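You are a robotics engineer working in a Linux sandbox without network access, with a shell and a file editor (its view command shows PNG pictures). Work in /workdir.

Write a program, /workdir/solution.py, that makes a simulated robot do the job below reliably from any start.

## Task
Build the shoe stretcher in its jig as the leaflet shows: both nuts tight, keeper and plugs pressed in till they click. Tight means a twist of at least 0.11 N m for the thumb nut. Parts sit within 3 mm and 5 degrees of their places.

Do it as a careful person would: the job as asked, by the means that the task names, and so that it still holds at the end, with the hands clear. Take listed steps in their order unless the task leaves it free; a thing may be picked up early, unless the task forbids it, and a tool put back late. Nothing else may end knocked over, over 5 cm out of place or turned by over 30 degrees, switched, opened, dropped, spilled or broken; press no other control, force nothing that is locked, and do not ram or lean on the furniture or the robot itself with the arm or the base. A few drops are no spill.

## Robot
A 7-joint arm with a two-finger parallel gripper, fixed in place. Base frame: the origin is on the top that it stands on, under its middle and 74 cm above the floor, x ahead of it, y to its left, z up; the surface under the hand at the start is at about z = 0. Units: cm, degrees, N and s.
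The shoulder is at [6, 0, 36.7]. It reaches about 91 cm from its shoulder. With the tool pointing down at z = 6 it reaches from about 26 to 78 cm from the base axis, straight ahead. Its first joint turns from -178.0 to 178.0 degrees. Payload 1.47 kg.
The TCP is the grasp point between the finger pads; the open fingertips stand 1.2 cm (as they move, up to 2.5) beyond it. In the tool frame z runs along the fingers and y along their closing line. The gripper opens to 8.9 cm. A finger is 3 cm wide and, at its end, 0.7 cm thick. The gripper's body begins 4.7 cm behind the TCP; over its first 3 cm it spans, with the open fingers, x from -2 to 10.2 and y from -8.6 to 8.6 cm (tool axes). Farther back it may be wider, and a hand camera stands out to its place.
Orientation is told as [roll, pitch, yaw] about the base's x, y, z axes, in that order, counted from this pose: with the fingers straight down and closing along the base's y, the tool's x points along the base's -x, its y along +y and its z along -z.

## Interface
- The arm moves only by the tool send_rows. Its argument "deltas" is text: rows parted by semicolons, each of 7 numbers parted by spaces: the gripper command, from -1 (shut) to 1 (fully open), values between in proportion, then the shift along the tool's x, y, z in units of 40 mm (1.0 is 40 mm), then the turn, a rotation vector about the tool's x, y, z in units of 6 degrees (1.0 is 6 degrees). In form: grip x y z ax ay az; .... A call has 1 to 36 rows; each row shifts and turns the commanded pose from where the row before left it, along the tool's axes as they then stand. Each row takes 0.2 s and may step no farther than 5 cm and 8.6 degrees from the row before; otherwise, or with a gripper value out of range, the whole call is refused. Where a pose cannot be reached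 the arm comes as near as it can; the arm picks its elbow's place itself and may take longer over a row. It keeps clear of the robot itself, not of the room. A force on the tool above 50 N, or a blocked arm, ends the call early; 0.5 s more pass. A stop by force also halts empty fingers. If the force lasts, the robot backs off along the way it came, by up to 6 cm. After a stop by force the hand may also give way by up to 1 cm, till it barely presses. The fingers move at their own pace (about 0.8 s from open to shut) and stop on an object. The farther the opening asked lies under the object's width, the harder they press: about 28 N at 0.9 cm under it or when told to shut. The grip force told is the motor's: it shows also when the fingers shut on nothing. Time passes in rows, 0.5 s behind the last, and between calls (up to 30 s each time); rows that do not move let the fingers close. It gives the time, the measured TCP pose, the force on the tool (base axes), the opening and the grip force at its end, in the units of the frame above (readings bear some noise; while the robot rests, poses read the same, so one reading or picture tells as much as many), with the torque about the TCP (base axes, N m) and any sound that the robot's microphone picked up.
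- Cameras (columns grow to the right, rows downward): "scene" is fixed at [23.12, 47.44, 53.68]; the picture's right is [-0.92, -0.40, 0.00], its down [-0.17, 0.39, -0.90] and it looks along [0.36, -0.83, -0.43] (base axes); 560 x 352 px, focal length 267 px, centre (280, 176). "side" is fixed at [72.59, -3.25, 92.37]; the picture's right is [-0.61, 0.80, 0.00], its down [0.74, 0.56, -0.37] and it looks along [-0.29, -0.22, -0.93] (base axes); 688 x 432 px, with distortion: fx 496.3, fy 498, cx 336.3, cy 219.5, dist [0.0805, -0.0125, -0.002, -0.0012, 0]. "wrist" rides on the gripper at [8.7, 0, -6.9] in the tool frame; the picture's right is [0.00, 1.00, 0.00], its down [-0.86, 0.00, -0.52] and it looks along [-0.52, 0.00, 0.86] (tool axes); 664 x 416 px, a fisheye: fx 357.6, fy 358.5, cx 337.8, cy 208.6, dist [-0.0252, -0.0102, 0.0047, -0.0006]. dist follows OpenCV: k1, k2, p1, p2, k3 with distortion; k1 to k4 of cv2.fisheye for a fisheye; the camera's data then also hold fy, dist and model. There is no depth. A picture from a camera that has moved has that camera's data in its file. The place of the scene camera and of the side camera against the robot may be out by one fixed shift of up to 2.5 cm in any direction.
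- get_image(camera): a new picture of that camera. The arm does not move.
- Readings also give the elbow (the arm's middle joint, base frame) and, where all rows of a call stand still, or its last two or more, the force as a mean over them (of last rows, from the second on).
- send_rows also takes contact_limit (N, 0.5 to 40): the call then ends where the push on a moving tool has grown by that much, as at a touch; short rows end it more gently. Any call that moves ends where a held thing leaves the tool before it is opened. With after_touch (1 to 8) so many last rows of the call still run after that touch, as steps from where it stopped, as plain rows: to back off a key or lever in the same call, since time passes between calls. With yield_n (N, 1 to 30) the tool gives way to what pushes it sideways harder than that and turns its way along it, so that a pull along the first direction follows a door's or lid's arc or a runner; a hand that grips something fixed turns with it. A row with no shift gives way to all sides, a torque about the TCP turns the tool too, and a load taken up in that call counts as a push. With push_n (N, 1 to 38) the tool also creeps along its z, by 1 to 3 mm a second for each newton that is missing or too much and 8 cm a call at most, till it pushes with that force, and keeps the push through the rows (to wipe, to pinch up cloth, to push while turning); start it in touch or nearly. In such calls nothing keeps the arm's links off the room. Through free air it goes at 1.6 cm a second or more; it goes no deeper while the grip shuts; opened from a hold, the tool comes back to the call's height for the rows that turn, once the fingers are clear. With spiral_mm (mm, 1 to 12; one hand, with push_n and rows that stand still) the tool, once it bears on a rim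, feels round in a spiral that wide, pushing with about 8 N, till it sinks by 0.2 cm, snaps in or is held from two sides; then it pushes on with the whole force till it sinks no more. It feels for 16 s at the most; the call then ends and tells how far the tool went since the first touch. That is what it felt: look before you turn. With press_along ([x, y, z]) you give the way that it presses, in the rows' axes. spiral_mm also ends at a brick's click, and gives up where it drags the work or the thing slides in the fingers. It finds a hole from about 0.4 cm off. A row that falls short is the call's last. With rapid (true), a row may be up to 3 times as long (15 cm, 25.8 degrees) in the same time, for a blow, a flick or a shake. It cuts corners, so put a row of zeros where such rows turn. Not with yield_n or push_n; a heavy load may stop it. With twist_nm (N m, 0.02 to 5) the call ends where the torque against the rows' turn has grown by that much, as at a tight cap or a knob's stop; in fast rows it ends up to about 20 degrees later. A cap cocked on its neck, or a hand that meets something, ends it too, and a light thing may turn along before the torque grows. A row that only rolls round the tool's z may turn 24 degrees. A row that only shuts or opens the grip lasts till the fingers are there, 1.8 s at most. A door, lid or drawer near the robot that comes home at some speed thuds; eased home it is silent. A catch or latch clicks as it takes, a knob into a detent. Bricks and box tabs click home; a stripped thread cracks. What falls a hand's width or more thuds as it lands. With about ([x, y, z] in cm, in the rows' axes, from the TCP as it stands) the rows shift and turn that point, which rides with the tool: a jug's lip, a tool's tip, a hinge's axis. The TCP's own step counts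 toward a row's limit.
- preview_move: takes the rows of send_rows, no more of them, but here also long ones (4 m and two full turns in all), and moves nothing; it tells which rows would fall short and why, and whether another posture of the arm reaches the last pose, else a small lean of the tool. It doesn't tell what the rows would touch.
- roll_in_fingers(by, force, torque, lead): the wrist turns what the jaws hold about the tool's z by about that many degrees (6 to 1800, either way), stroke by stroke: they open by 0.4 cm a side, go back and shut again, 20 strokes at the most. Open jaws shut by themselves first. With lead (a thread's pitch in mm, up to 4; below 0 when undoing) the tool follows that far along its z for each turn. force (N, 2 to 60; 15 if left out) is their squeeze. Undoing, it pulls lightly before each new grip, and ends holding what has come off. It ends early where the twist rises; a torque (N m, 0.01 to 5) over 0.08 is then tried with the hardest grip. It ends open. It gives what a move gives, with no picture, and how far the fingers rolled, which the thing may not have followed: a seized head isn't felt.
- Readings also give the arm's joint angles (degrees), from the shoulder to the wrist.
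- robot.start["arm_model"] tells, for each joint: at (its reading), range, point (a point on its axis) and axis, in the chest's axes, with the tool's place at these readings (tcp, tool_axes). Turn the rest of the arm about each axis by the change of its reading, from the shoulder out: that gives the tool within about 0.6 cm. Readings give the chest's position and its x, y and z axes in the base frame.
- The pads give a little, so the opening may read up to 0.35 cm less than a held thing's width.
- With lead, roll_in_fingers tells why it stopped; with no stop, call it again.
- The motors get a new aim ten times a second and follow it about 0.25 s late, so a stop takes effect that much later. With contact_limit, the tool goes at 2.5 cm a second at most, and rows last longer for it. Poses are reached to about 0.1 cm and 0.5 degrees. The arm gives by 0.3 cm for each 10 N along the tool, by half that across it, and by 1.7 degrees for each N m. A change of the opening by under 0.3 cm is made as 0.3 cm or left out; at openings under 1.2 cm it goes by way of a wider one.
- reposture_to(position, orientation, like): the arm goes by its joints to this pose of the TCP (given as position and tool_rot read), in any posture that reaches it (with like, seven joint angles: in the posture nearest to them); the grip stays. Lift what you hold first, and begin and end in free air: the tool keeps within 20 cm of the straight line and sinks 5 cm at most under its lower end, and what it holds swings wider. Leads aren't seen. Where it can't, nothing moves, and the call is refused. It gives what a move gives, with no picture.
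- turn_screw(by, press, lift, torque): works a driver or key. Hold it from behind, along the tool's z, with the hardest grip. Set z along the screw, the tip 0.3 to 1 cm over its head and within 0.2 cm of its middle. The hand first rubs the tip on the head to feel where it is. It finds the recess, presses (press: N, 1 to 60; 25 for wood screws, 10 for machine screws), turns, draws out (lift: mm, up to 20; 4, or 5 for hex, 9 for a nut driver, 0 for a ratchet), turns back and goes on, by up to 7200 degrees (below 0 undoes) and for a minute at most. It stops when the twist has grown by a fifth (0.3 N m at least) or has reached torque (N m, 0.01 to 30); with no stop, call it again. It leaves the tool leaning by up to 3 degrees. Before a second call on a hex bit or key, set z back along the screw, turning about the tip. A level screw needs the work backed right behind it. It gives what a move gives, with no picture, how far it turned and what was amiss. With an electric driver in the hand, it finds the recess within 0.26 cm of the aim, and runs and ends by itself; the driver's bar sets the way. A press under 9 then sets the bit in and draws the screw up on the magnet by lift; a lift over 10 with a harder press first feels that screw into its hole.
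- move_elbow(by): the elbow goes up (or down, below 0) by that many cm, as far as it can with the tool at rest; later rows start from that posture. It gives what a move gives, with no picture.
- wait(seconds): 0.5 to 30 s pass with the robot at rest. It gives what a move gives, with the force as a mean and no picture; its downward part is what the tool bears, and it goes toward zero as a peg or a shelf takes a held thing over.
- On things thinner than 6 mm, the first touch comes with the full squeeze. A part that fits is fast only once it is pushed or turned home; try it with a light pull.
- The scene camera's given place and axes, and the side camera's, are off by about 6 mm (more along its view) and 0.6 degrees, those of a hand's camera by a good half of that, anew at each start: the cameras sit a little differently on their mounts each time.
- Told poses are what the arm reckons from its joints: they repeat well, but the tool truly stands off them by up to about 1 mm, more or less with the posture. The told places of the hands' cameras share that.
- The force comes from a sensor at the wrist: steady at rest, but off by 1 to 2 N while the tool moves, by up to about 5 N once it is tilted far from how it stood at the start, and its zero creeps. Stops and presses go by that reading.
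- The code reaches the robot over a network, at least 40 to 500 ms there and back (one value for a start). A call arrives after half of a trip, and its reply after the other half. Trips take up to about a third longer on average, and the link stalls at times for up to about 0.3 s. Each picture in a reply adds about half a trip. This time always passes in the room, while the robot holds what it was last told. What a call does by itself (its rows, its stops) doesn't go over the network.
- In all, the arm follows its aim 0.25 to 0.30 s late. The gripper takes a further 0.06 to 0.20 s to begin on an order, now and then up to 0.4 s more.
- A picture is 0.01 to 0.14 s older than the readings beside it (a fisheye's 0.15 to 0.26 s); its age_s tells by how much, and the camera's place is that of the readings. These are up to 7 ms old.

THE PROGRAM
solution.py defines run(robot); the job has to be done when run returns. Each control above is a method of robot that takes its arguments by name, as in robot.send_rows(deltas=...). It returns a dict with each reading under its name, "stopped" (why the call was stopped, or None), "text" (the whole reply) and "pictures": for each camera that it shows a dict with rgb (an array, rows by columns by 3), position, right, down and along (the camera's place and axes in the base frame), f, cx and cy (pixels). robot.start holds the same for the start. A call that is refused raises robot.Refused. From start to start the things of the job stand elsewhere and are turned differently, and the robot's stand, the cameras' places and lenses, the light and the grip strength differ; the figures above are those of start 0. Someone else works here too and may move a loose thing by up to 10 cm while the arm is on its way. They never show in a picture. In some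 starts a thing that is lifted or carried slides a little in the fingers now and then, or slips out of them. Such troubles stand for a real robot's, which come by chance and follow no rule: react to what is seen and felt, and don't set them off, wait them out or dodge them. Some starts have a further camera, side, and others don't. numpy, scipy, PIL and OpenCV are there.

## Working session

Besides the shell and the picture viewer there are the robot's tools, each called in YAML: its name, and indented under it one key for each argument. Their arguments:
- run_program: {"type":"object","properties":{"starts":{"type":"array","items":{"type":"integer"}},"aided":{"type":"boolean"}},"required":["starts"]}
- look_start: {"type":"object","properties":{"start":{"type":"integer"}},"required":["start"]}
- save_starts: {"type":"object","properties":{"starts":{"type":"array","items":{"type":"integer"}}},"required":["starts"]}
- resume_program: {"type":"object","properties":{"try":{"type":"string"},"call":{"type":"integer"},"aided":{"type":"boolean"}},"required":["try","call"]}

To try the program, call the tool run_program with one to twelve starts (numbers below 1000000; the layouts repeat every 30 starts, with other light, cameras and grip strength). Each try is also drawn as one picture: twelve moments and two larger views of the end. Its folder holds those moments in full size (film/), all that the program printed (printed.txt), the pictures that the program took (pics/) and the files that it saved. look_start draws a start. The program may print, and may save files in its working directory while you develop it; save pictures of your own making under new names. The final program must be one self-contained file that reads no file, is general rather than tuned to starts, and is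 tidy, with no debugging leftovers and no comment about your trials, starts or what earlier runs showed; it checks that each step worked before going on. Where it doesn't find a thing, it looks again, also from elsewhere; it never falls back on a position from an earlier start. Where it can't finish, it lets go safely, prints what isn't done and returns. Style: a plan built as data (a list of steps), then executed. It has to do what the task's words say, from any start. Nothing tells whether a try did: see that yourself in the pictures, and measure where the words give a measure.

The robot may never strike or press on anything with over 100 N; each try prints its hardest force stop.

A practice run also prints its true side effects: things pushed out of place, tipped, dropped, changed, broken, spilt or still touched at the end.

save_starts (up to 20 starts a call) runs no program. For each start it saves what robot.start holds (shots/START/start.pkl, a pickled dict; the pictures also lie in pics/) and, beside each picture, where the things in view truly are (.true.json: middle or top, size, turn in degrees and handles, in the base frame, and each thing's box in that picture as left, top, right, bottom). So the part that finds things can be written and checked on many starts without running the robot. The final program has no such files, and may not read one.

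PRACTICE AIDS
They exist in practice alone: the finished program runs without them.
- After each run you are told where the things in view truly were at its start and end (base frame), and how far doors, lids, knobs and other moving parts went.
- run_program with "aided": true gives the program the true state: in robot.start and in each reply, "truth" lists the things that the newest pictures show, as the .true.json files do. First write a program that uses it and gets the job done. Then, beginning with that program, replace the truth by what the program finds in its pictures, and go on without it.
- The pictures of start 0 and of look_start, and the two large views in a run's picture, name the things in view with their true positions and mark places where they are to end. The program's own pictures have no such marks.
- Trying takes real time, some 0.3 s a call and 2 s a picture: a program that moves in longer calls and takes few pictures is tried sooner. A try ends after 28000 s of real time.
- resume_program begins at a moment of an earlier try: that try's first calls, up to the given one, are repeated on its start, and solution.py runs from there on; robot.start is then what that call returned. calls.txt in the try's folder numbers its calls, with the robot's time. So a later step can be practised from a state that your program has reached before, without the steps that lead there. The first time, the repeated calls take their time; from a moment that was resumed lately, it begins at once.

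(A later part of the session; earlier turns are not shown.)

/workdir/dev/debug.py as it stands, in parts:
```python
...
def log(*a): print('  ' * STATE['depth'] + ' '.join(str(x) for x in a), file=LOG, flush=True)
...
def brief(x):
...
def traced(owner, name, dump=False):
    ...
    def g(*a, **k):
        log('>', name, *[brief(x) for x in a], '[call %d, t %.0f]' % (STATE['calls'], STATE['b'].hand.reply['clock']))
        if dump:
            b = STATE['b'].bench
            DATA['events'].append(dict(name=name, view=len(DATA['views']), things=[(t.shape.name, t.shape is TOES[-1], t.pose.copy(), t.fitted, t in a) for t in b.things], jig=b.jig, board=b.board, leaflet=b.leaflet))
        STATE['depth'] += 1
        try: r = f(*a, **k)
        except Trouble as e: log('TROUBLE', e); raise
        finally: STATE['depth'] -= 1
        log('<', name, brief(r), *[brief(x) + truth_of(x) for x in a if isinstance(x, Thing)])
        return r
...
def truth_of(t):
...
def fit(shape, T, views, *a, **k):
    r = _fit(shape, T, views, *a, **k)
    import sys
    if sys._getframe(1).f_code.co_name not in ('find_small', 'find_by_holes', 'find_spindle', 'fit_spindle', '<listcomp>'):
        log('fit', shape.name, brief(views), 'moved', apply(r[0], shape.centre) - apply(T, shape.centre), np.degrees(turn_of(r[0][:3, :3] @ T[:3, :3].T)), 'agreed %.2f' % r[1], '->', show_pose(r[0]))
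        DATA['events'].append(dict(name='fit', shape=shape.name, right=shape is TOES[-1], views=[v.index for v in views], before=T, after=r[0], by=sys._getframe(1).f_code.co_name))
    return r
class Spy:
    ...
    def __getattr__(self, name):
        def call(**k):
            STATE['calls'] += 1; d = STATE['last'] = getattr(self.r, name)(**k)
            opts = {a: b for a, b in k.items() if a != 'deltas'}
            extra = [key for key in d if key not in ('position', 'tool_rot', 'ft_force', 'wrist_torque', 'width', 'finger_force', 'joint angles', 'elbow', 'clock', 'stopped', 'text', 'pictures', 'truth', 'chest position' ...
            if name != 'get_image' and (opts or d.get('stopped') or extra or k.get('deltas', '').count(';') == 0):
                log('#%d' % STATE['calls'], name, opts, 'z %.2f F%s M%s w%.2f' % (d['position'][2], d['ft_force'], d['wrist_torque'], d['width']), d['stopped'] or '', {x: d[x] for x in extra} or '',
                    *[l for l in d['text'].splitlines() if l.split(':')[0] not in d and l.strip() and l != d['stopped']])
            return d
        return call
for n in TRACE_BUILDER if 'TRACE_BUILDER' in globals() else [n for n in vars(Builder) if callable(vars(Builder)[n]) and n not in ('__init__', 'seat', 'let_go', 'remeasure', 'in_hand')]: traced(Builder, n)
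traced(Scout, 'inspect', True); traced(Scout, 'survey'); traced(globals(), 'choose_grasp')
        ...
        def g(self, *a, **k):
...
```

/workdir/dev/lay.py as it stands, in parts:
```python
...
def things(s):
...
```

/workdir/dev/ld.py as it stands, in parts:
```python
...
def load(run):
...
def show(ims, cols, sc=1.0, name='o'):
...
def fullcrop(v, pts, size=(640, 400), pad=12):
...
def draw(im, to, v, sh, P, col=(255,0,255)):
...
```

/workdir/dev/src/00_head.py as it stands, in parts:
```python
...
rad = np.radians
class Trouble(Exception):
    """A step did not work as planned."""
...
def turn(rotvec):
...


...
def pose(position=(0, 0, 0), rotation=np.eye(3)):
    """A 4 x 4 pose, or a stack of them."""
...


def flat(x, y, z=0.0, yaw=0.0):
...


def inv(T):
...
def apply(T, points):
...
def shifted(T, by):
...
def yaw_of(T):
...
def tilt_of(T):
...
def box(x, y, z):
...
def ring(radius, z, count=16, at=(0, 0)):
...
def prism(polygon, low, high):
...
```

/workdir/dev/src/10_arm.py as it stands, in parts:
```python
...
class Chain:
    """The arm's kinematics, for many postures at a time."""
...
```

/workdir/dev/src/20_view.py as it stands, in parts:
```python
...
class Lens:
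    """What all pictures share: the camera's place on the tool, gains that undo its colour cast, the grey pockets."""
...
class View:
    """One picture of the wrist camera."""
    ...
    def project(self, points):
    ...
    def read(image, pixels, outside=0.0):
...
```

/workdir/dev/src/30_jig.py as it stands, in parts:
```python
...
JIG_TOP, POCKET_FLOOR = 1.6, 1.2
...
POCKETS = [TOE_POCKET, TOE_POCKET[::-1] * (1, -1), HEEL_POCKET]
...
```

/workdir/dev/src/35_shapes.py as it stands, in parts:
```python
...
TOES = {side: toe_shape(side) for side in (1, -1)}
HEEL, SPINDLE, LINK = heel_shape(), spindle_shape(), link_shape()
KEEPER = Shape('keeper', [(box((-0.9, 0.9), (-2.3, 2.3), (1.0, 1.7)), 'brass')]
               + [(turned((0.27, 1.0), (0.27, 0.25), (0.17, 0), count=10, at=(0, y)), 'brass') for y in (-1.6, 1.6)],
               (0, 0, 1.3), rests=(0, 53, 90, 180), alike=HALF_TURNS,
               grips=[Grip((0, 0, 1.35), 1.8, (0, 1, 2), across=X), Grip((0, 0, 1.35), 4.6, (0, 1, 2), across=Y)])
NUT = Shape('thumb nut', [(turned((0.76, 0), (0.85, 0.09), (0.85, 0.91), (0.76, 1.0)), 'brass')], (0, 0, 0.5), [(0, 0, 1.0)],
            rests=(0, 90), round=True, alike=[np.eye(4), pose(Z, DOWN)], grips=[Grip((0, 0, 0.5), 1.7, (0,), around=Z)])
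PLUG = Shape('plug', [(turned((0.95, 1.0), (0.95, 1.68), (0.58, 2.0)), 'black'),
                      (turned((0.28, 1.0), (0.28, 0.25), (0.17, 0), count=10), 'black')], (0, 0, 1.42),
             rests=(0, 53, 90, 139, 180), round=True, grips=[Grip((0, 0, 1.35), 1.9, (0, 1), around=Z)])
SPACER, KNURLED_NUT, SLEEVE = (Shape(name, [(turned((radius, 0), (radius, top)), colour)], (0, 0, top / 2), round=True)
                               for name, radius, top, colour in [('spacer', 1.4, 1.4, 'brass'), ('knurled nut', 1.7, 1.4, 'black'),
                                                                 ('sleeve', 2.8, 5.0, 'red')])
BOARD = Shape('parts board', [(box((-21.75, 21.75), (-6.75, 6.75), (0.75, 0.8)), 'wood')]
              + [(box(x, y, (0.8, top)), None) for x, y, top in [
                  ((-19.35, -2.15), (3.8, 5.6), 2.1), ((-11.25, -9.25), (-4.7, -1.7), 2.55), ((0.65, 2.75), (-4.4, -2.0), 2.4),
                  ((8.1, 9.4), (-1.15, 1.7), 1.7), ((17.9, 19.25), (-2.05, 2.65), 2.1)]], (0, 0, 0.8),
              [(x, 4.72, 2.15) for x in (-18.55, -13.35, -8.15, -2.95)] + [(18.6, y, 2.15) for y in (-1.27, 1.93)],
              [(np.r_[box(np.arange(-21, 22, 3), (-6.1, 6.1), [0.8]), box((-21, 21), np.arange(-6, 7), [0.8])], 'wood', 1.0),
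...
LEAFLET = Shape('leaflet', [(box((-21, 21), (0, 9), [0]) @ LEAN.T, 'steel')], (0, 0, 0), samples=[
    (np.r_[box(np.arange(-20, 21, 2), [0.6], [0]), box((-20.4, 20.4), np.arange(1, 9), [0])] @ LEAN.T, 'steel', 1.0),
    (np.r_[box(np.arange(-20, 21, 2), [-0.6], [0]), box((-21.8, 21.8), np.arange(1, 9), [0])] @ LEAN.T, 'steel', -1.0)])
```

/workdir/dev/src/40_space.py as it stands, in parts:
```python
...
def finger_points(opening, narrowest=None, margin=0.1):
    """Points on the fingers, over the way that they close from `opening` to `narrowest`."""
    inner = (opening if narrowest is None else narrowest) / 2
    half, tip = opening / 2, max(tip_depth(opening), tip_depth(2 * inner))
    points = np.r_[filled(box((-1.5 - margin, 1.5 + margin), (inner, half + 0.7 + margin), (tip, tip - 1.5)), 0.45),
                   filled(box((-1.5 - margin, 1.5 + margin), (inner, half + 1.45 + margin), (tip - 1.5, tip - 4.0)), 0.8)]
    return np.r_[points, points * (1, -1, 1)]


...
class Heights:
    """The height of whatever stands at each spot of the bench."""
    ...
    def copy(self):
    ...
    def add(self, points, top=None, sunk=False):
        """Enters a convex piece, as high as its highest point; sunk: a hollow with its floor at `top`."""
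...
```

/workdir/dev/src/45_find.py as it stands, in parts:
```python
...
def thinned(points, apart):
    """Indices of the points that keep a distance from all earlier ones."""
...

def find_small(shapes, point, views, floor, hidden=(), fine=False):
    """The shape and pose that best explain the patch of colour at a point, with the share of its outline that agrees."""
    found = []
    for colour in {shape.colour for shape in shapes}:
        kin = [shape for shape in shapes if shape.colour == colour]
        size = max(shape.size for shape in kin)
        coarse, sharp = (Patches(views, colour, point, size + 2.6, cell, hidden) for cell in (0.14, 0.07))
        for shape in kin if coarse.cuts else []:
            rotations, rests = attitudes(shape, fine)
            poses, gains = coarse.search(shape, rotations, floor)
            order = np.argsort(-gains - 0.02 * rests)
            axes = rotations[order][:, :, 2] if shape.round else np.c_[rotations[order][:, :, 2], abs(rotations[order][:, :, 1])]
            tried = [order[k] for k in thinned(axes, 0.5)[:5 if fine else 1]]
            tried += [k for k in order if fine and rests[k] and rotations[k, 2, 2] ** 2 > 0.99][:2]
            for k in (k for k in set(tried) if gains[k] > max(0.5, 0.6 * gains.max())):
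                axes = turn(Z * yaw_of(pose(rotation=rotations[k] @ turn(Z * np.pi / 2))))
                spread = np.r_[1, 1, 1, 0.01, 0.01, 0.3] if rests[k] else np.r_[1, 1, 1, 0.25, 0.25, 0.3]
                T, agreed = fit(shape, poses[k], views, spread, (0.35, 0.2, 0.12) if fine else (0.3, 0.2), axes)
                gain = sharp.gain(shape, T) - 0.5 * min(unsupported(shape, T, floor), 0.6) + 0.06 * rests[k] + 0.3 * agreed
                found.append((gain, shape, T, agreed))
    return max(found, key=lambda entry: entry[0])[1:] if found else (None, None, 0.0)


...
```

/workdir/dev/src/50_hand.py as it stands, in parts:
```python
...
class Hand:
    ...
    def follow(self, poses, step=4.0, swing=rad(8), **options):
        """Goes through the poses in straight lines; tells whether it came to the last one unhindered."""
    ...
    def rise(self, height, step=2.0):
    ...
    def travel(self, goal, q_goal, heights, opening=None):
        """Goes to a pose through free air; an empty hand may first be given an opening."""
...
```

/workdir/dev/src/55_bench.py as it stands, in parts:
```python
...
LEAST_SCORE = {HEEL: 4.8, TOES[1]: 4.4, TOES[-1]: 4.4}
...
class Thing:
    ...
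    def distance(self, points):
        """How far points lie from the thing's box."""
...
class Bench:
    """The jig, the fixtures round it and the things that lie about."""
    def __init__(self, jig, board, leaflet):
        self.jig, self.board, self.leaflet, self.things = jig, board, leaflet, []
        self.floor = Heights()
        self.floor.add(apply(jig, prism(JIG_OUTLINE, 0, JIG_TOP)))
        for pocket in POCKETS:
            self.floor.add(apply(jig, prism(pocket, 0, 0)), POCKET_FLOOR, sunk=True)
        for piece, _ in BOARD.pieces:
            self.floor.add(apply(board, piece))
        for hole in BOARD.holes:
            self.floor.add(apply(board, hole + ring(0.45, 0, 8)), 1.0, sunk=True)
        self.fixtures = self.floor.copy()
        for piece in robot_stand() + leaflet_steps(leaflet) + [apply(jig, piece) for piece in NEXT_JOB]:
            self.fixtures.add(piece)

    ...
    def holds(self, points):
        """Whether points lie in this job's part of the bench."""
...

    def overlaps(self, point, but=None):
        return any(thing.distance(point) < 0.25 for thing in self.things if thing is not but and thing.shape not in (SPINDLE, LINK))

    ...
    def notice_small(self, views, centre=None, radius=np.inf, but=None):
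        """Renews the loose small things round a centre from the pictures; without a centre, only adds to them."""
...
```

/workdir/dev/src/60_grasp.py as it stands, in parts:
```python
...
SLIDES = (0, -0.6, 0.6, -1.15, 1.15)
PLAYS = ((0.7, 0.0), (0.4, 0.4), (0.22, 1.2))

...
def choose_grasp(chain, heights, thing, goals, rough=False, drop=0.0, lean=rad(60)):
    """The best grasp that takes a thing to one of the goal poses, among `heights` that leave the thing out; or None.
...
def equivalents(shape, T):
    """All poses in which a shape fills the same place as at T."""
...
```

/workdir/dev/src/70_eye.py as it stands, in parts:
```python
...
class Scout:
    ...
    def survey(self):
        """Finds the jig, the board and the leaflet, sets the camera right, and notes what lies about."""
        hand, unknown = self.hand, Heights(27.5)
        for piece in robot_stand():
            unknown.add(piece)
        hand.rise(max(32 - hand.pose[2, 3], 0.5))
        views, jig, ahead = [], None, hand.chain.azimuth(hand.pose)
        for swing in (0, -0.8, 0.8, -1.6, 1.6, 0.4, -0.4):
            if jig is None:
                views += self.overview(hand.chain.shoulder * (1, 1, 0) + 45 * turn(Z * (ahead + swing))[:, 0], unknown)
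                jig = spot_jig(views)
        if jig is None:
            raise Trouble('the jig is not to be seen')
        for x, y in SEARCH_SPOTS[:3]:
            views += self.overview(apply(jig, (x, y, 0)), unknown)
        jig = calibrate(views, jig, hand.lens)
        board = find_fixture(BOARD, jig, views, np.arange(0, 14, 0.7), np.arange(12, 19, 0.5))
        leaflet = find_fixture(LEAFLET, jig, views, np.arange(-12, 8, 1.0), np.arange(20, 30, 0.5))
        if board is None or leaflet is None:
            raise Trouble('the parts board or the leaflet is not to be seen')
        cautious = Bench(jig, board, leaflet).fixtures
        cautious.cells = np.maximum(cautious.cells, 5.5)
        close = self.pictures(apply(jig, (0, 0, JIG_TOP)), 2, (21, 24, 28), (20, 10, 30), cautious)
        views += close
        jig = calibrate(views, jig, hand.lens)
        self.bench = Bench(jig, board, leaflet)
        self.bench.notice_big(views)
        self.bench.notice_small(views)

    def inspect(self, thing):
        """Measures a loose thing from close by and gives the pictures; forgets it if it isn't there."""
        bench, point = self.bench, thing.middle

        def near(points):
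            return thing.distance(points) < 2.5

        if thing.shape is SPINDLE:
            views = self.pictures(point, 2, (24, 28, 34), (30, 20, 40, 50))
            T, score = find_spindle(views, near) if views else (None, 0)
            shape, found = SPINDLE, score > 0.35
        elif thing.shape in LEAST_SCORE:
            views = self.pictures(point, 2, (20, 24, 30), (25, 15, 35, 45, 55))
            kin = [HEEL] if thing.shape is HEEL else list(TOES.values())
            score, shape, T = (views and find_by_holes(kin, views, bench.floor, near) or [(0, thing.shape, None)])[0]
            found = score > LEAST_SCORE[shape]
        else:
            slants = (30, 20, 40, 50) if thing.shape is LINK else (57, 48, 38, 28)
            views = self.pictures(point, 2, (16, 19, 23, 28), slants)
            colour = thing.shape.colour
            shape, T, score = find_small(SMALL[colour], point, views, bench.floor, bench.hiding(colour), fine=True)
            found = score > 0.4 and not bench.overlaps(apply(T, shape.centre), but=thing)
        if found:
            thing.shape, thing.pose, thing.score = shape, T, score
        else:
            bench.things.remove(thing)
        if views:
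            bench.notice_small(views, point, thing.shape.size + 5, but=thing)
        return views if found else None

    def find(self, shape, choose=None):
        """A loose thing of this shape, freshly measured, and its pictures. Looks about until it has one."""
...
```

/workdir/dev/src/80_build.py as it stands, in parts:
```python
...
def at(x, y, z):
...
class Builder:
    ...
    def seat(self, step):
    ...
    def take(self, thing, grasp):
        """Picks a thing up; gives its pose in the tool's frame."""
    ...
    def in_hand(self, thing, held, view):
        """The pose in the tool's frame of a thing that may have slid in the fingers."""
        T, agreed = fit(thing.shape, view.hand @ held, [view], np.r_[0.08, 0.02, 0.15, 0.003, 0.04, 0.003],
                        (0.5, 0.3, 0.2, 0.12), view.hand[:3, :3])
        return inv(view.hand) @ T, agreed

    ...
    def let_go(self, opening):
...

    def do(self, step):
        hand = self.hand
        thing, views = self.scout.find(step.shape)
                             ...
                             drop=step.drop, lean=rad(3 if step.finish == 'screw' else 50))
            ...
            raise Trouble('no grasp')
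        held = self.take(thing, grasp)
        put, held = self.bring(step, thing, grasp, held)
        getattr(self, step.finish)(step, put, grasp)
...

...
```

```bash
cd /workdir; cat runs/010_start1/log.txt | cut -c1-260
```

```text
> survey  [call 0, t 0]
  #1 send_rows {} z 31.97 F[0.2, 0.0, 0.0] M[0.01, 0.03, 0.0] w8.87  {"joints allow a turn about the tool's z of": [350.0, -80.0]}
  #2 send_rows {} z 32.67 F[0.3, 1.2, -1.2] M[-0.05, 0.05, 0.05] w8.87  {"joints allow a turn about the tool's z of": [280.0, -60.0]}
  view 0 q [  58.   -3.  -51.  123.   31.   68. -112.]
  #4 send_rows {} z 32.60 F[0.3, 0.6, -1.1] M[-0.07, 0.07, 0.05] w8.87  {"joints allow a turn about the tool's z of": [300.0, -140.0]}
  view 1 q [  82.  -26.  -20.  144.   23.   68. -111.]
  #6 send_rows {} z 32.58 F[0.2, 1.1, -1.1] M[-0.07, 0.05, 0.06] w8.87  {"joints allow a turn about the tool's z of": [280.0, -140.0]}
  view 2 q [  68.  -14.  -36.  134.   27.   59. -101.]
  #8 send_rows {} z 32.65 F[0.3, 1.2, -1.0] M[-0.06, 0.04, 0.04] w8.87  {"joints allow a turn about the tool's z of": [280.0, -80.0]}
  view 3 q [ 56.  23. -43.  99.  51.  65. -98.]
  jig moved [ 0.62 -0.15] 0.06
  fit parts board (v0, v1, v2, v3) moved [-0.01  0.15 -0.02] [-0.   -0.   -0.19] agreed 0.92 -> [40.23 39.67 -0.02] y-0.1 t0.0
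  fit leaflet (v0, v1, v2, v3) moved [0.29 0.21 0.  ] [ 0.    0.   -0.29] agreed 0.26 -> [33.22 50.22  0.  ] y-0.2 t0.0
  #10 send_rows {} z 12.97 F[0.1, 0.7, -0.6] M[-0.09, 0.04, 0.02] w8.87  {"joints allow a turn about the tool's z of": [300.0, -60.0]}
  view 4 q [  76.    7.  -37.  149.   34.   27. -111.]
  #12 send_rows {} z 12.89 F[-0.1, 0.3, 0.4] M[-0.03, 0.02, -0.01] w8.87  {"joints allow a turn about the tool's z of": [100.0, -220.0]}
  view 5 q [119.  12. -69. 156.  25.  11.  12.]
  jig moved [0.07 0.02] -0.05
  notice_big + <spindle [-1.7  11.98  2.94] y-0.1 t0.4 s0.81> 
  notice_big + <toe half [-23.5   13.37  -0.05] y87.1 t0.8 s6.28> 
  notice_big + <toe half [-33.55  10.26  -0.03] y84.6 t0.5 s6.03> 
  notice_big + <heel block [ 17.61 -18.24  -0.08] y-106.6 t0.1 s5.68> 
  notice_small + <sleeve [38.72  3.    0.07] y0.6 t0.3 s0.85> 
  notice_small + <toe link [14.97 15.49  1.69] y-0.1 t0.7 s0.98> 
  notice_small + <toe link [-24.02 -24.25  -0.33] y0.9 t0.1 s0.48> 
  notice_small + <thumb nut [ 2.13 -9.5   0.42] y66.0 t90.0 s0.59> 
  notice_small + <keeper [32.37  2.97 -0.06] y162.1 t0.1 s0.70> 
  notice_small + <spacer [37.02 12.02 -0.12] y18.3 t0.0 s0.79> 
  notice_small + <plug [-0.7  -2.56  2.54] y-110.9 t139.0 s0.46> 
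  notice_small + <plug [-16.62  18.11   2.42] y136.7 t139.1 s0.69> 
  notice_small + <plug [10.42 23.26  2.2 ] y92.4 t139.1 s0.71> 
  notice_small + <knurled nut [43.94 11.01 -0.16] y-2.7 t0.0 s0.69> 
  notice_small + <knurled nut [42.42 18.49 -0.16] y4.0 t0.1 s0.68> 
  notice_small + <plug [24.98 22.49  0.64] y18.5 t52.8 s0.70> 
< survey None
> do  left toe half [call 13, t 27]
  > inspect  <toe half [-33.55  10.26  -0.03] y84.6 t0.5 s6.03> [call 13, t 27]
    #14 send_rows {} z 11.82 F[0.1, 0.2, -0.2] M[-0.02, 0.02, 0.01] w8.87  {"joints allow a turn about the tool's z of": [90.0, -180.0]}
    #15 reposture_to {'position': [0.61, 34.59, 11.82], 'orientation': [-0.1, 6.2, -90.0], 'like': [98.59052894383069, 3.0453606862671383, -3.293583952757021e-05, 158.76807397352408, -3.9535015419730946, 12.071839633608565, 12.40717324350096]} z 11.81 F[-0.1, 
    view 6 q [ 97.   3.   1. 159.  -5.  12.  13.]
    #17 send_rows {} z 11.89 F[-0.2, -0.1, 0.5] M[0.01, -0.01, 0.01] w8.87  {"joints allow a turn about the tool's z of": [50.0, -300.0]}
    view 7 q [103.   4.  -3. 153. -12.  25. 126.]
  < inspect (v6, v7) <toe half [-33.61  10.27  -0.07] y85.1 t1.0 s6.09> TRUE toe half d[-0.08  0.03 -0.12] dyaw 0.1 tilt 0
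  > choose_grasp   <toe half [-33.61  10.27  -0.07] y85.1 t1.0 s6.09> arr(1, 4, 4) [call 18, t 44]
  < choose_grasp <grasp c1.44 w3.6 open 5.0/5.0 lean 1/0 q[ 99.  26.   0. 146.   2.   9.  11.]> <toe half [-33.61  10.27  -0.07] y85.1 t1.0 s6.09> TRUE toe half d[-0.08  0.03 -0.12] dyaw 0.1 tilt 0
  > take  <toe half [-33.61  10.27  -0.07] y85.1 t1.0 s6.09> <grasp c1.44 w3.6 open 5.0/5.0 lean 1/0 q[ 99.  26.   0. 146.   2.   9.  11.]> [call 18, t 44]
    #19 send_rows {} z 11.90 F[0.0, 0.0, 0.4] M[0.01, 0.02, 0.0] w5.00  {'mean force': [0.01, 0.01, 0.41], "joints allow a turn about the tool's z of": [50.0, -300.0]}
    #20 send_rows {} z 5.98 F[-0.1, 0.1, 0.2] M[0.0, -0.01, 0.0] w5.00  {"joints allow a turn about the tool's z of": [150.0, -240.0]}
    view 8 q [ 90.  20.   7. 147.  -8.  14.  19.]
    fit toe half (v8) moved [ 0.   -0.09  0.02] [-0.02 -0.02 -0.07] agreed 0.66 -> [-33.61  10.18  -0.06] y85.0 t1.0
    #22 send_rows {} z 4.44 F[0.0, 0.2, 0.0] M[-0.03, 0.0, 0.0] w5.00  {"joints allow a turn about the tool's z of": [110.0, -240.0]}
    #23 send_rows {'contact_limit': 6} z 2.96 F[-0.2, 0.0, 0.0] M[0.01, -0.03, 0.0] w5.00  {"joints allow a turn about the tool's z of": [90.0, -240.0]}
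    #24 send_rows {} z 2.99 F[-0.1, 0.0, 0.0] M[-0.01, -0.02, 0.0] w3.57  {'mean force': [0.06, 0.2, 0.5], "joints allow a turn about the tool's z of": [90.0, -240.0]}
    #25 send_rows {} z 4.99 F[0.1, 0.2, -1.0] M[-0.02, 0.01, 0.0] w3.57  {"joints allow a turn about the tool's z of": [120.0, -240.0]}
  < take [-35.96 -24.52   3.07] y-0.0 t179.8 <toe half [-33.61  10.18  -0.06] y85.0 t1.0 s6.09> TRUE toe half d[-0.08 -0.06 -0.11] dyaw 0.0 tilt 0
  > bring  left toe half <toe half [-33.61  10.18  -0.06] y85.0 t1.0 s6.09> <grasp c1.44 w3.6 open 5.0/5.0 lean 1/0 q[ 99.  26.   0. 146.   2.   9.  11.]> [-35.96 -24.52   3.07] y-0.0 t179.8 [call 25, t 57]
    #26 send_rows {} z 6.21 F[-0.1, 0.2, -0.6] M[-0.02, -0.04, 0.0] w3.57  {"joints allow a turn about the tool's z of": [180.0, -260.0]}
    view 9 q [ 53.  29. -14. 130.  19.  22.  23.]
    fit toe half (v9) moved [-0.04  0.    0.16] [-0.01  1.3   0.05] agreed 0.58 -> [6.74 2.69 3.28] y-0.1 t1.6
    jig moved [-0.01  0.  ] 0.0
    #28 send_rows {} z 5.45 F[-0.1, 0.6, -0.8] M[-0.06, -0.03, 0.0] w3.57  {"joints allow a turn about the tool's z of": [180.0, -260.0]}
    #29 send_rows {} z 4.99 F[0.1, 0.1, -0.9] M[-0.02, 0.0, 0.0] w3.57  {"joints allow a turn about the tool's z of": [180.0, -260.0]}
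  < bring ([8.67 2.69 4.19] y-0.0 t178.5, [-36.02 -24.53   2.93] y-0.1 t178.5) <toe half [-33.6   10.18  -0.06] y85.0 t1.0 s6.09> TRUE toe half d[-10.18  -3.16  -0.11] dyaw -2.0 tilt 0
  > lay  left toe half [8.67 2.69 4.19] y-0.0 t178.5 <grasp c1.44 w3.6 open 5.0/5.0 lean 1/0 q[ 99.  26.   0. 146.   2.   9.  11.]> [call 29, t 65]
    #30 send_rows {'contact_limit': 4} z 4.47 F[-0.3, -0.2, -0.2] M[-0.04, 0.04, 0.0] w3.57 stopped in row 5: the force on the tool changed by as much as was asked; the commanded pose now lies on the row's line, as far along as the tool got {"joints allow a tu
    #31 send_rows {} z 4.47 F[0.0, 0.2, 0.0] M[-0.03, 0.0, 0.0] w5.03  {'mean force': [-0.05, 0.13, 0.13], "joints allow a turn about the tool's z of": [180.0, -260.0]}
  < lay None
  #32 send_rows {} z 7.47 F[0.0, 0.2, 0.0] M[-0.03, 0.01, 0.0] w5.03  {"joints allow a turn about the tool's z of": [180.0, -260.0]}
  > check  left toe half [call 32, t 69]
    #33 send_rows {} z 7.46 F[0.1, 0.3, 0.0] M[-0.04, 0.02, 0.0] w8.87  {'mean force': [0.06, 0.21, 0.05], "joints allow a turn about the tool's z of": [180.0, -260.0]}
    #34 send_rows {} z 11.23 F[0.2, -0.2, -0.4] M[0.02, 0.03, 0.0] w8.87  {"joints allow a turn about the tool's z of": [190.0, -240.0]}
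    view 10 q [ 53.  21. -15. 131.  12.  33.  14.]
    #36 send_rows {} z 11.14 F[0.2, -0.4, 0.5] M[0.04, 0.01, 0.0] w8.87  {"joints allow a turn about the tool's z of": [300.0, -140.0]}
    view 11 q [ 42.  18.  -1. 135.  -8.  28. -73.]
    fit toe half (v10, v11) moved [-0.08 -0.06 -0.03] [ 0.22  0.35 -0.23] agreed 0.86 -> [6.66 2.64 1.17] y-0.2 t0.4
    fit toe half (v10, v11) moved [-0. -0. -0.] [-0.04  0.02 -0.02] agreed 0.86 -> [6.66 2.64 1.17] y-0.2 t0.4
  < check 0.86
< do None
> do  right toe half [call 37, t 77]
  > inspect  <toe half [-23.5   13.37  -0.05] y87.1 t0.8 s6.28> [call 37, t 77]
    #38 send_rows {} z 11.74 F[0.1, 0.3, -0.2] M[-0.04, 0.01, 0.01] w8.87  {"joints allow a turn about the tool's z of": [260.0, -150.0]}
    view 12 q [ 55.   9.  27. 151.   4.  19. -72.]
    #40 send_rows {} z 11.65 F[0.0, 0.2, 0.1] M[-0.03, 0.02, 0.0] w8.87  {"joints allow a turn about the tool's z of": [130.0, -260.0]}
    view 13 q [ 77.   8.   5. 152. -15.  16.  52.]
    notice_small - <plug [-16.61  18.1    2.42] y136.7 t139.1 s0.69>
    notice_small + <plug [-16.94  17.38   0.51] y5.1 t53.0 s0.65>  TRUE bunion plug d[-0.23 -0.02  0.11] dyaw -38.9 tilt 0
  < inspect (v12, v13) <toe half [-23.45  13.36  -0.02] y87.4 t0.4 s5.89> TRUE toe half d[-0.03  0.   -0.07] dyaw 0.4 tilt 0
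  > choose_grasp   <toe half [-23.45  13.36  -0.02] y87.4 t0.4 s5.89> arr(1, 4, 4) [call 41, t 86]
  < choose_grasp None <toe half [-23.45  13.36  -0.02] y87.4 t0.4 s5.89> TRUE toe half d[-0.03  0.   -0.07] dyaw 0.4 tilt 0
  TROUBLE no grasp
Traceback (most recent call last):
  File "solution.py", line 1737, in run
    try: _run(Spy(robot))
         ~~~~^^^^^^^^^^^^
  File "solution.py", line 1647, in run
    builder.do(step)
    ~~~~~~~~~~^^^^^^
  File "solution.py", line 1678, in g
    try: r = f(*a, **k)
             ~^^^^^^^^^
  File "solution.py", line 1592, in do
    raise Trouble('no grasp')
<run_path>.Trouble: no grasp
end calls 41 views 14 clock 86 cpu 9
```

```bash
cd /workdir/dev; cat >> ld.py <<'E'
SHAPES={s.name:s for s in (HEEL,SPINDLE,LINK,KEEPER,NUT,PLUG,SPACER,KNURLED_NUT,SLEEVE,BOARD,LEAFLET)}
def shape_of(n,right): return TOES[-1 if right else 1] if n=='toe half' else SHAPES[n]
def reload(run):
    run=glob.glob(f'/workdir/runs/*{run}')[0] if not os.path.exists(f'/workdir/runs/{run}') else f'/workdir/runs/{run}'
    d=pickle.load(open(run+'/data.pkl','rb')); m=Lens(d['mount'],d['gains']); vs=[]
    if 'jig' in d: m.pockets=[apply(d['jig'],prism(p,POCKET_FLOOR,JIG_TOP)) for p in POCKETS]
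    for r in d['views']:
        p=dict(r['pic']); p['rgb']=cv2.imdecode(p['rgb'],1); v=View(p,r['hand'],r['opening'],m); v.raw=r; vs.append(v)
    return vs,d
def rebench(d,e):
    b=Bench(e['jig'],e['board'],e['leaflet']); me=None
    for n,right,P,fitted,own in e['things']:
        b.things.append(Thing(shape_of(n,right),P,1.0,fitted)); me=b.things[-1] if own else me
    return b,me
def overlay(v,sh,P,size=(480,320),whole=False):
    pts=apply(P,sh.points); u=v.project(pts); keep=(u>-50).all(1)&(u<v.size+50).all(1)
    im,to=fullcrop(v,pts[keep] if keep.any() else pts,size,25)
    draw(im,to,v,sh,P)
    for h in sh.holes: cv2.polylines(im,[np.int32(16*to(v.project(apply(P,h+ring(.33,0,16)))))],True,(0,255,255),1,cv2.LINE_AA,4)
    return im
E
cat > fits.py <<'E'
exec(open('/workdir/dev/ld.py').read())
vs,d=reload(sys.argv[1]); want=[int(a) for a in sys.argv[2:]]; ims=[]
for k in want:
    es=[e for e in d['events'] if e['name']=='fit' and k in e['views']]
    if not es: ims.append(cv2.resize(vs[k].rgb,(480,320)))
    for e in es[:1]+es[-1:]*(len(es)>1 and es[-1]['shape']!=es[0]['shape']): ims.append(overlay(vs[k],shape_of(e['shape'],e['right']),e['after']))
show(ims,min(3,len(ims)))
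E
cat > pics.py <<'E'
exec(open('/workdir/dev/ld.py').read())
vs,d=reload(sys.argv[1]); ims=[vs[int(a)].rgb for a in sys.argv[2:]]
show(ims,min(2,len(ims)) if len(ims)<5 else 3,1 if len(ims)<5 else .72)
E
python fits.py 010_start1 6 7 8 9 10 11
```

```text
(no output)
```

View /workdir/dev/o.png

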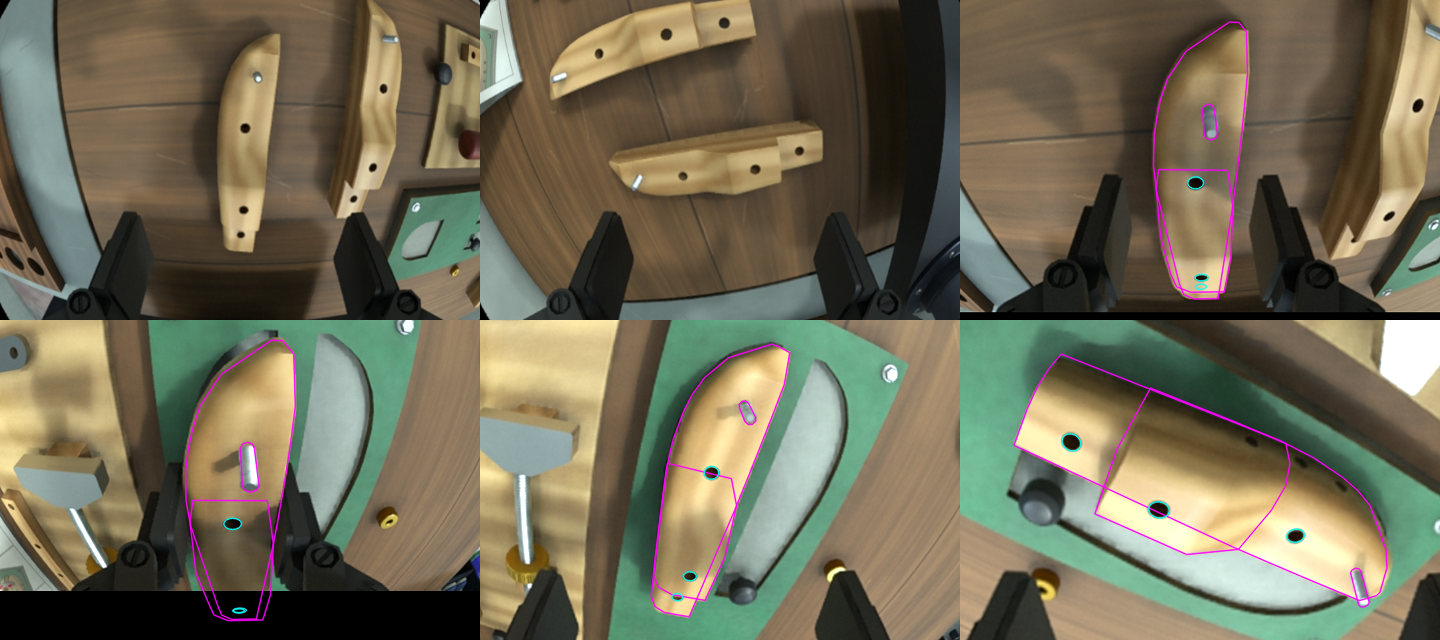

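```bash
cd /workdir/dev; python - <<'E'
s=open('src/40_space.py').read()
s=s.replace("(inner, half + 1.45 + margin)","(inner, half + 1.3 + margin)")
open('src/40_space.py','w').write(s)
s=open('src/60_grasp.py').read()
s=s.replace("PLAYS = ((0.7, 0.0), (0.4, 0.4), (0.22, 1.2))","PLAYS = ((0.7, 0.0), (0.4, 0.4), (0.24, 1.0), (0.16, 2.0))")
s+='''def resting(shape, tilt, yaws):
    """Poses in which a shape rests on the plane z = 0 with its centre over the origin."""
    rotations = turn(yaws[:, None] * Z) @ turn(Y * rad(tilt))
    return pose(-(rotations @ shape.centre) * (1, 1, 0) - Z * (shape.points @ rotations[0, 2]).min(), rotations)


def lay_bys(bench, thing, tilt, shoulder):
    """Poses on free stretches of the table, within easy reach, where a thing can wait."""
    heights = bench.heights(thing)
    heights.add(apply(bench.jig, box((-22, 19), (-8, 8), [1])))
    room = Heights(cells=cv2.distanceTransform(np.uint8(heights.cells < 0.05), cv2.DIST_L2, 5) * Heights.CELL)
    spots = box(np.arange(0, 72, 2.0), np.arange(-64, 65, 2.0), [0])
    table = cv2.convexHull(np.float32(bench.on_table)[:, :2])
    spots = spots[[cv2.pointPolygonTest(table, tuple(spot[:2]), True) > -6 for spot in spots] & bench.holds(spots)]
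    radius = np.linalg.norm((spots - shoulder)[:, :2], axis=1)
    usual = 0.12 * np.maximum(abs(radius - 50) - 6, 0) + 0.02 * np.linalg.norm(spots - thing.middle, axis=1)
    goals = []
    for T in resting(thing.shape, tilt, rad(np.arange(0, 360, 30))):
        free = room.at(spots[:, None] + apply(T, thing.shape.points[::3])).min(1)
        costs = np.where((free > 2.0) & (radius > 30) & (radius < 68), usual + 0.35 * np.maximum(7 - free, 0), np.inf)
        order = np.argsort(costs)[:60]
        goals += [shifted(T, spots[k]) for k in order[thinned(spots[order], 6.0)[:3]] if np.isfinite(costs[k])]
    return np.array(goals)


'''
open('src/60_grasp.py','w').write(s)

s=open('src/55_bench.py').read()
s=s.replace('''        self.fixtures = self.floor.copy()
''','''        self.on_table = [np.zeros(3), *apply(jig, box((-17, 45), (-6, 22), [0])), *apply(leaflet, box((-21, 21), [15], [0]))]
        self.fixtures = self.floor.copy()
''')
s=s.replace('''    def overlaps(self''','''    def on_jig(self):
        """The loose parts that lie on the jig or over it, the biggest first."""
        def over(thing):
            x, y, _ = apply(inv(self.jig) @ thing.pose, thing.shape.points).T
            return ((abs(x) < 16.8) & (abs(y) < 5.8)).any()

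        return sorted((t for t in self.things if t.shape.grips and not t.fitted and over(t)), key=lambda t: -t.shape.size)

    def overlaps(self''')
open('src/55_bench.py','w').write(s)

s=open('src/45_find.py').read()
s=s.replace('''def find_small(''','''def levelled(shape, T, views, floor):
    """A pose that is all but upright on a level floor, refitted to stand on it; any other pose as it is."""
    under = floor.at(apply(T, shape.points))
    if tilt_of(T) > rad(3) or np.ptp(under) > 0.05 or abs(T[2, 3] - under[0]) > 0.3:
        return T
    return fit(shape, flat(*T[:2, 3], under[0], yaw_of(T)), views, np.r_[1, 1, 0.01, 1e-3, 1e-3, 0.1], (0.2, 0.12))[0]


def find_small(''')
open('src/45_find.py','w').write(s)

s=open('src/70_eye.py').read()
s=s.replace("            thing.shape, thing.pose, thing.score = shape, T, score\n","            thing.shape, thing.pose, thing.score = shape, levelled(shape, T, views, bench.floor) if shape in LEAST_SCORE else T, score\n")
s=s.replace("""        self.bench.notice_small(views)

    def inspect""","""        self.bench.notice_small(views)
        self.bench.on_table += [thing.middle for thing in self.bench.things if thing.shape.size > 3.5]

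    def inspect""")
open('src/70_eye.py','w').write(s)

s=open('src/80_build.py').read()
a=s.index("    def do(self, step):"); b=s.index("        held = self.take(thing, grasp)\n        put, held")
s=s[:a]+'''    def grasp_for(self, step, thing, *ignored):
        return choose_grasp(self.hand.chain, self.bench.heights(thing, *ignored), thing, equivalents(step.shape, self.seat(step)),
                            drop=step.drop, lean=rad(3 if step.finish == 'screw' else 50))

    def put_aside(self, thing, step=None):
        """Lays a freshly measured thing on the free table, more upright if it can, and so that `step` can take it there."""
        hand, heights, tilt = self.hand, self.bench.heights(thing), np.degrees(tilt_of(thing.pose))
        rests = sorted(thing.shape.rests, key=lambda rest: (rest > tilt + 20, rest))
        choices = []
        for rest in rests:
            goals = lay_bys(self.bench, thing, rest, hand.chain.shoulder)
            for _ in range(6):
                grasp = choose_grasp(hand.chain, heights, thing, goals, rough=True, lean=rad(72)) if len(goals) else None
                if grasp is None:
                    break
                goal = grasp.put @ inv(grasp.pick) @ thing.pose
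                choices.append(grasp)
                if step is None or self.grasp_for(step, Thing(thing.shape, goal), thing):
                    choices = [grasp]
                    break
                goals = goals[abs(goals[:, :3, :3] - goal[:3, :3]).max((1, 2)) > 0.1]
            if choices and choices[0] is grasp:
                break
        if not choices:
            raise Trouble('no way to take the %s' % thing.shape.name)
        grasp = choices[0]
        held = self.take(thing, grasp)
        hand.travel(shifted(grasp.put, Z * 1.5), grasp.q_put, heights)
        hand.follow([shifted(grasp.put, -Z * 0.1)], 0.25, contact_limit=4)
        thing.pose = hand.pose @ held
        self.let_go(grasp.release)
        hand.rise(3.0)

    def prepare(self, step):
        """Clears what is in the way and brings the step's part where it can be taken; gives the part and the grasp."""
        bench = self.bench
        for _ in range(12):
            litter = [thing for thing in bench.on_jig() if thing.shape is not step.shape]
            if litter:
                if self.scout.inspect(litter[0]) and litter[0] in bench.on_jig():
                    self.put_aside(litter[0])
                continue
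            thing, views = self.scout.find(step.shape)
            grasp = self.grasp_for(step, thing)
            if grasp:
                return thing, grasp
            others = [t for t in bench.things if t.shape.grips and not t.fitted and t is not thing]
            grasp = self.grasp_for(step, thing, *others)
            if grasp:
                fingers = apply(np.array([grasp.pick, grasp.put]), finger_points(grasp.opening)).reshape(-1, 3)
                thing = min(others, key=lambda t: t.distance(fingers).min())
                if self.scout.inspect(thing):
                    self.put_aside(thing)
            else:
                self.put_aside(thing, step)
        raise Trouble('the %s cannot be got at' % step.name)

    def do(self, step):
        hand = self.hand
        thing, grasp = self.prepare(step)
'''+s[b:]
s=s.replace("np.r_[0.08, 0.02, 0.15, 0.003, 0.04, 0.003]","np.r_[0.05, 0.02, 0.05, 0.003, 0.005 if thing.shape.size > 3.5 else 0.03, 0.003]")
open('src/80_build.py','w').write(s)

s=open('debug.py').read()
s=s.replace("'chest position', 'chest axes')]","'chest position', 'chest axes', 'mean force') and 'joints allow' not in key]")
s=s.replace("(opts or d.get('stopped') or extra or k.get('deltas', '').count(';') == 0)","(opts or d.get('stopped') or extra or 'mean force' in d)")
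s=s.replace("name, opts, 'z","name, opts if name != 'reposture_to' else '', 'z").replace("d['stopped'] or '', {","(d['stopped'] or '').replace(\"the force on the tool changed by as much as was asked; the commanded pose now lies on the row's line, as far along as the tool got\", 'TOUCH'), {")
s=s.replace("and l != d['stopped']]","and l != d['stopped'] and 'joints allow' not in l]")
s=s.replace("'remeasure', 'in_hand')","'remeasure', 'in_hand', 'grasp_for', 'prepare')")
s=s.replace("log('>', name, *[brief(x) for x in a],","name == 'choose_grasp' or log('>', name, *[brief(x) if not isinstance(x, (Grasp, np.ndarray)) else '' for x in a],")
s=s.replace("log('<', name, brief(r), *[brief(x) + truth_of(x) for x in a if isinstance(x, Thing)])","if name in ('inspect', 'choose_grasp', 'check'): log('<', name, brief(r), *[brief(x) + truth_of(x) for x in a if isinstance(x, Thing) and name == 'inspect'])")
s=s.replace("'find_spindle', 'fit_spindle',","'find_spindle', 'fit_spindle', 'levelled',")
open('debug.py','w').write(s)
E
./mk
```

```text
(no output)
```

run_program:
  starts: [1,4]
  aided: true

```text
start 1: the program ran to its end; ended at 39 s after 17 calls; force stops 0; side effects: none; picture: runs/011_start1/film.png
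truly, at the start (base frame, cm): toe half middle [10.6, 37.9, 2.2], turned 87.0 degrees; toe half middle [0.5, 34.8, 2.2], turned 85.0 degrees; heel block middle [51.6, 6.3, 2.3], turned -107.0 degrees; spreader spindle middle [32.3, 36.5, 3.0], turned 0.0 degrees; toe link middle [49.0, 40.0, 1.9], turned 0.0 degrees; brass keeper middle [66.4, 27.5, 0.9], turned -19.0 degrees; thumb nut middle [35.7, 14.9, 0.5], turned -46.0 degrees; bunion plug middle [34.1, 22.2, 2.2], turned 140.0 degrees; bunion plug middle [18.1, 42.0, 1.0], turned 44.0 degrees; thumb nut middle [61.8, 18.4, 0.5], turned -162.0 degrees; bunion plug middle [44.5, 47.0, 1.0], turned 102.0 degrees; bunion plug middle [60.0, 47.4, 1.0], turned -73.0 degrees; parts board middle [40.3, 39.7, 1.3], turned 0.0 degrees
truly, at the end (base frame, cm): toe half middle [10.6, 37.9, 2.2], turned 87.0 degrees; toe half middle [0.5, 34.8, 2.2], turned 85.0 degrees; heel block middle [51.6, 6.3, 2.3], turned -107.0 degrees; spreader spindle middle [32.3, 36.5, 3.0], turned 0.0 degrees; toe link middle [49.0, 40.0, 1.9], turned 0.0 degrees; brass keeper middle [66.4, 27.5, 0.9], turned -19.0 degrees; thumb nut middle [35.7, 14.9, 0.5], turned -46.0 degrees; bunion plug middle [34.1, 22.2, 2.2], turned 140.0 degrees; bunion plug middle [18.1, 42.0, 1.0], turned 44.0 degrees; thumb nut middle [61.8, 18.4, 0.5], turned -162.0 degrees; bunion plug middle [44.5, 47.0, 1.0], turned 102.0 degrees; bunion plug middle [60.0, 47.4, 1.0], turned -73.0 degrees; parts board middle [40.3, 39.7, 1.3], turned 0.0 degrees; leaflet middle [33.4, 59.8, 13.3], turned 0.0 degrees; sanding sleeve middle [72.8, 27.5, 2.5], turned 0.0 degrees; brass spacer middle [71.0, 36.5, 0.7], turned 0.0 degrees
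CRASH

start 4: the program ran to its end; ended at 46 s after 17 calls; force stops 0; side effects: none; picture: runs/011_start4/film.png
truly, at the start (base frame, cm): toe half middle [6.3, 36.7, 2.2], turned 84.0 degrees; toe half middle [-3.3, 29.5, 2.2], turned 64.0 degrees; heel block middle [58.9, 21.0, 2.3], turned -105.0 degrees; spreader spindle middle [36.6, 16.9, 2.3], turned -126.0 degrees; toe link middle [45.8, 39.3, 1.9], turned 3.0 degrees; brass keeper middle [31.1, 38.0, 1.7], turned -18.0 degrees; thumb nut middle [57.2, 27.0, 0.5], turned 173.0 degrees; bunion plug middle [41.0, 43.0, 1.8], turned 152.0 degrees; bunion plug middle [48.5, 26.7, 1.0], turned 130.0 degrees; thumb nut middle [42.1, 39.0, 1.3], turned 148.0 degrees; bunion plug middle [35.3, 33.7, 1.8], turned -14.0 degrees; bunion plug middle [24.8, 38.0, 1.8], turned 19.0 degrees; sanding sleeve middle [67.8, 27.5, 2.5], turned 0.0 degrees; parts board middle [37.0, 38.6, 1.3], turned 3.0 degrees; brass spacer middle [66.0, 36.5, 0.7], turned 0.0 degrees; rubber drum middle [76.5, 25.5, 2.5], turned 0.0 degrees
truly, at the end (base frame, cm): toe half middle [6.3, 36.7, 2.2], turned 84.0 degrees; toe half middle [-3.3, 29.5, 2.2], turned 64.0 degrees; heel block middle [58.9, 21.0, 2.3], turned -105.0 degrees; spreader spindle middle [36.6, 16.9, 2.3], turned -126.0 degrees; toe link middle [45.8, 39.3, 1.9], turned 3.0 degrees; brass keeper middle [31.1, 38.0, 1.7], turned -18.0 degrees; thumb nut middle [57.2, 27.0, 0.5], turned 173.0 degrees; bunion plug middle [41.0, 43.0, 1.8], turned 152.0 degrees; bunion plug middle [48.5, 26.7, 1.0], turned 130.0 degrees; thumb nut middle [42.1, 39.0, 1.3], turned 148.0 degrees; bunion plug middle [35.3, 33.7, 1.8], turned -14.0 degrees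; bunion plug middle [24.8, 38.0, 1.8], turned 19.0 degrees; parts board middle [37.0, 38.6, 1.3], turned 3.0 degrees; sanding sleeve middle [67.8, 27.5, 2.5], turned 0.0 degrees; brass spacer middle [66.0, 36.5, 0.7], turned 0.0 degrees
CRASH
```

```bash
cd /workdir; tail -22 runs/011_start1/log.txt | cut -c1-200
```

```text
  File "solution.py", line 1743, in run
    builder.do(step)
    ~~~~~~~~~~^^^^^^
  File "solution.py", line 1774, in g
    try: r = f(*a, **k)
             ~^^^^^^^^^
  File "solution.py", line 1688, in do
    thing, grasp = self.prepare(step)
                   ~~~~~~~~~~~~^^^^^^
  File "solution.py", line 1669, in prepare
    self.put_aside(litter[0])
    ~~~~~~~~~~~~~~^^^^^^^^^^^
  File "solution.py", line 1774, in g
    try: r = f(*a, **k)
             ~^^^^^^^^^
  File "solution.py", line 1639, in put_aside
    goals = lay_bys(self.bench, thing, rest, hand.chain.shoulder)
  File "solution.py", line 1370, in lay_bys
    table = cv2.convexHull(np.float32(bench.on_table)[:, :2])
cv2.error: OpenCV(4.12.0) /io/opencv/modules/imgproc/src/convhull.cpp:143: error: (-215:Assertion failed) total >= 0 && (depth == CV_32F || depth == CV_32S) in function 'convexHull'

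end calls 17 views 8 clock 38 cpu 6
```

```bash
cd /workdir/dev; sed -i 's/cv2.convexHull(np.float32(bench.on_table)\[:, :2\])/cv2.convexHull(np.float32([point[:2] for point in bench.on_table]))/' src/60_grasp.py
cat > t_plan.py <<'E'
exec(open('/workdir/dev/ld.py').read())
vs,d=reload('011_start1'); e=[e for e in d['events'] if e['name']=='inspect'][-1]; b,me=rebench(d,e); ch=Chain(d['arm'])
for rest in (0,53,90):
    t0=time.time(); G=lay_bys(b,me,rest,ch.shoulder); t1=time.time(); g=choose_grasp(ch,b.heights(me),me,G,rough=True,lean=rad(72)); print(len(G),t1-t0,time.time()-t1,g and (g.cost,g.put[:3,3]))
E
python t_plan.py; ./mk
```

```text
36 0.04395556449890137 0.01962423324584961 None
36 0.030284643173217773 0.03658628463745117 None
36 0.03423023223876953 0.057875633239746094 None
```

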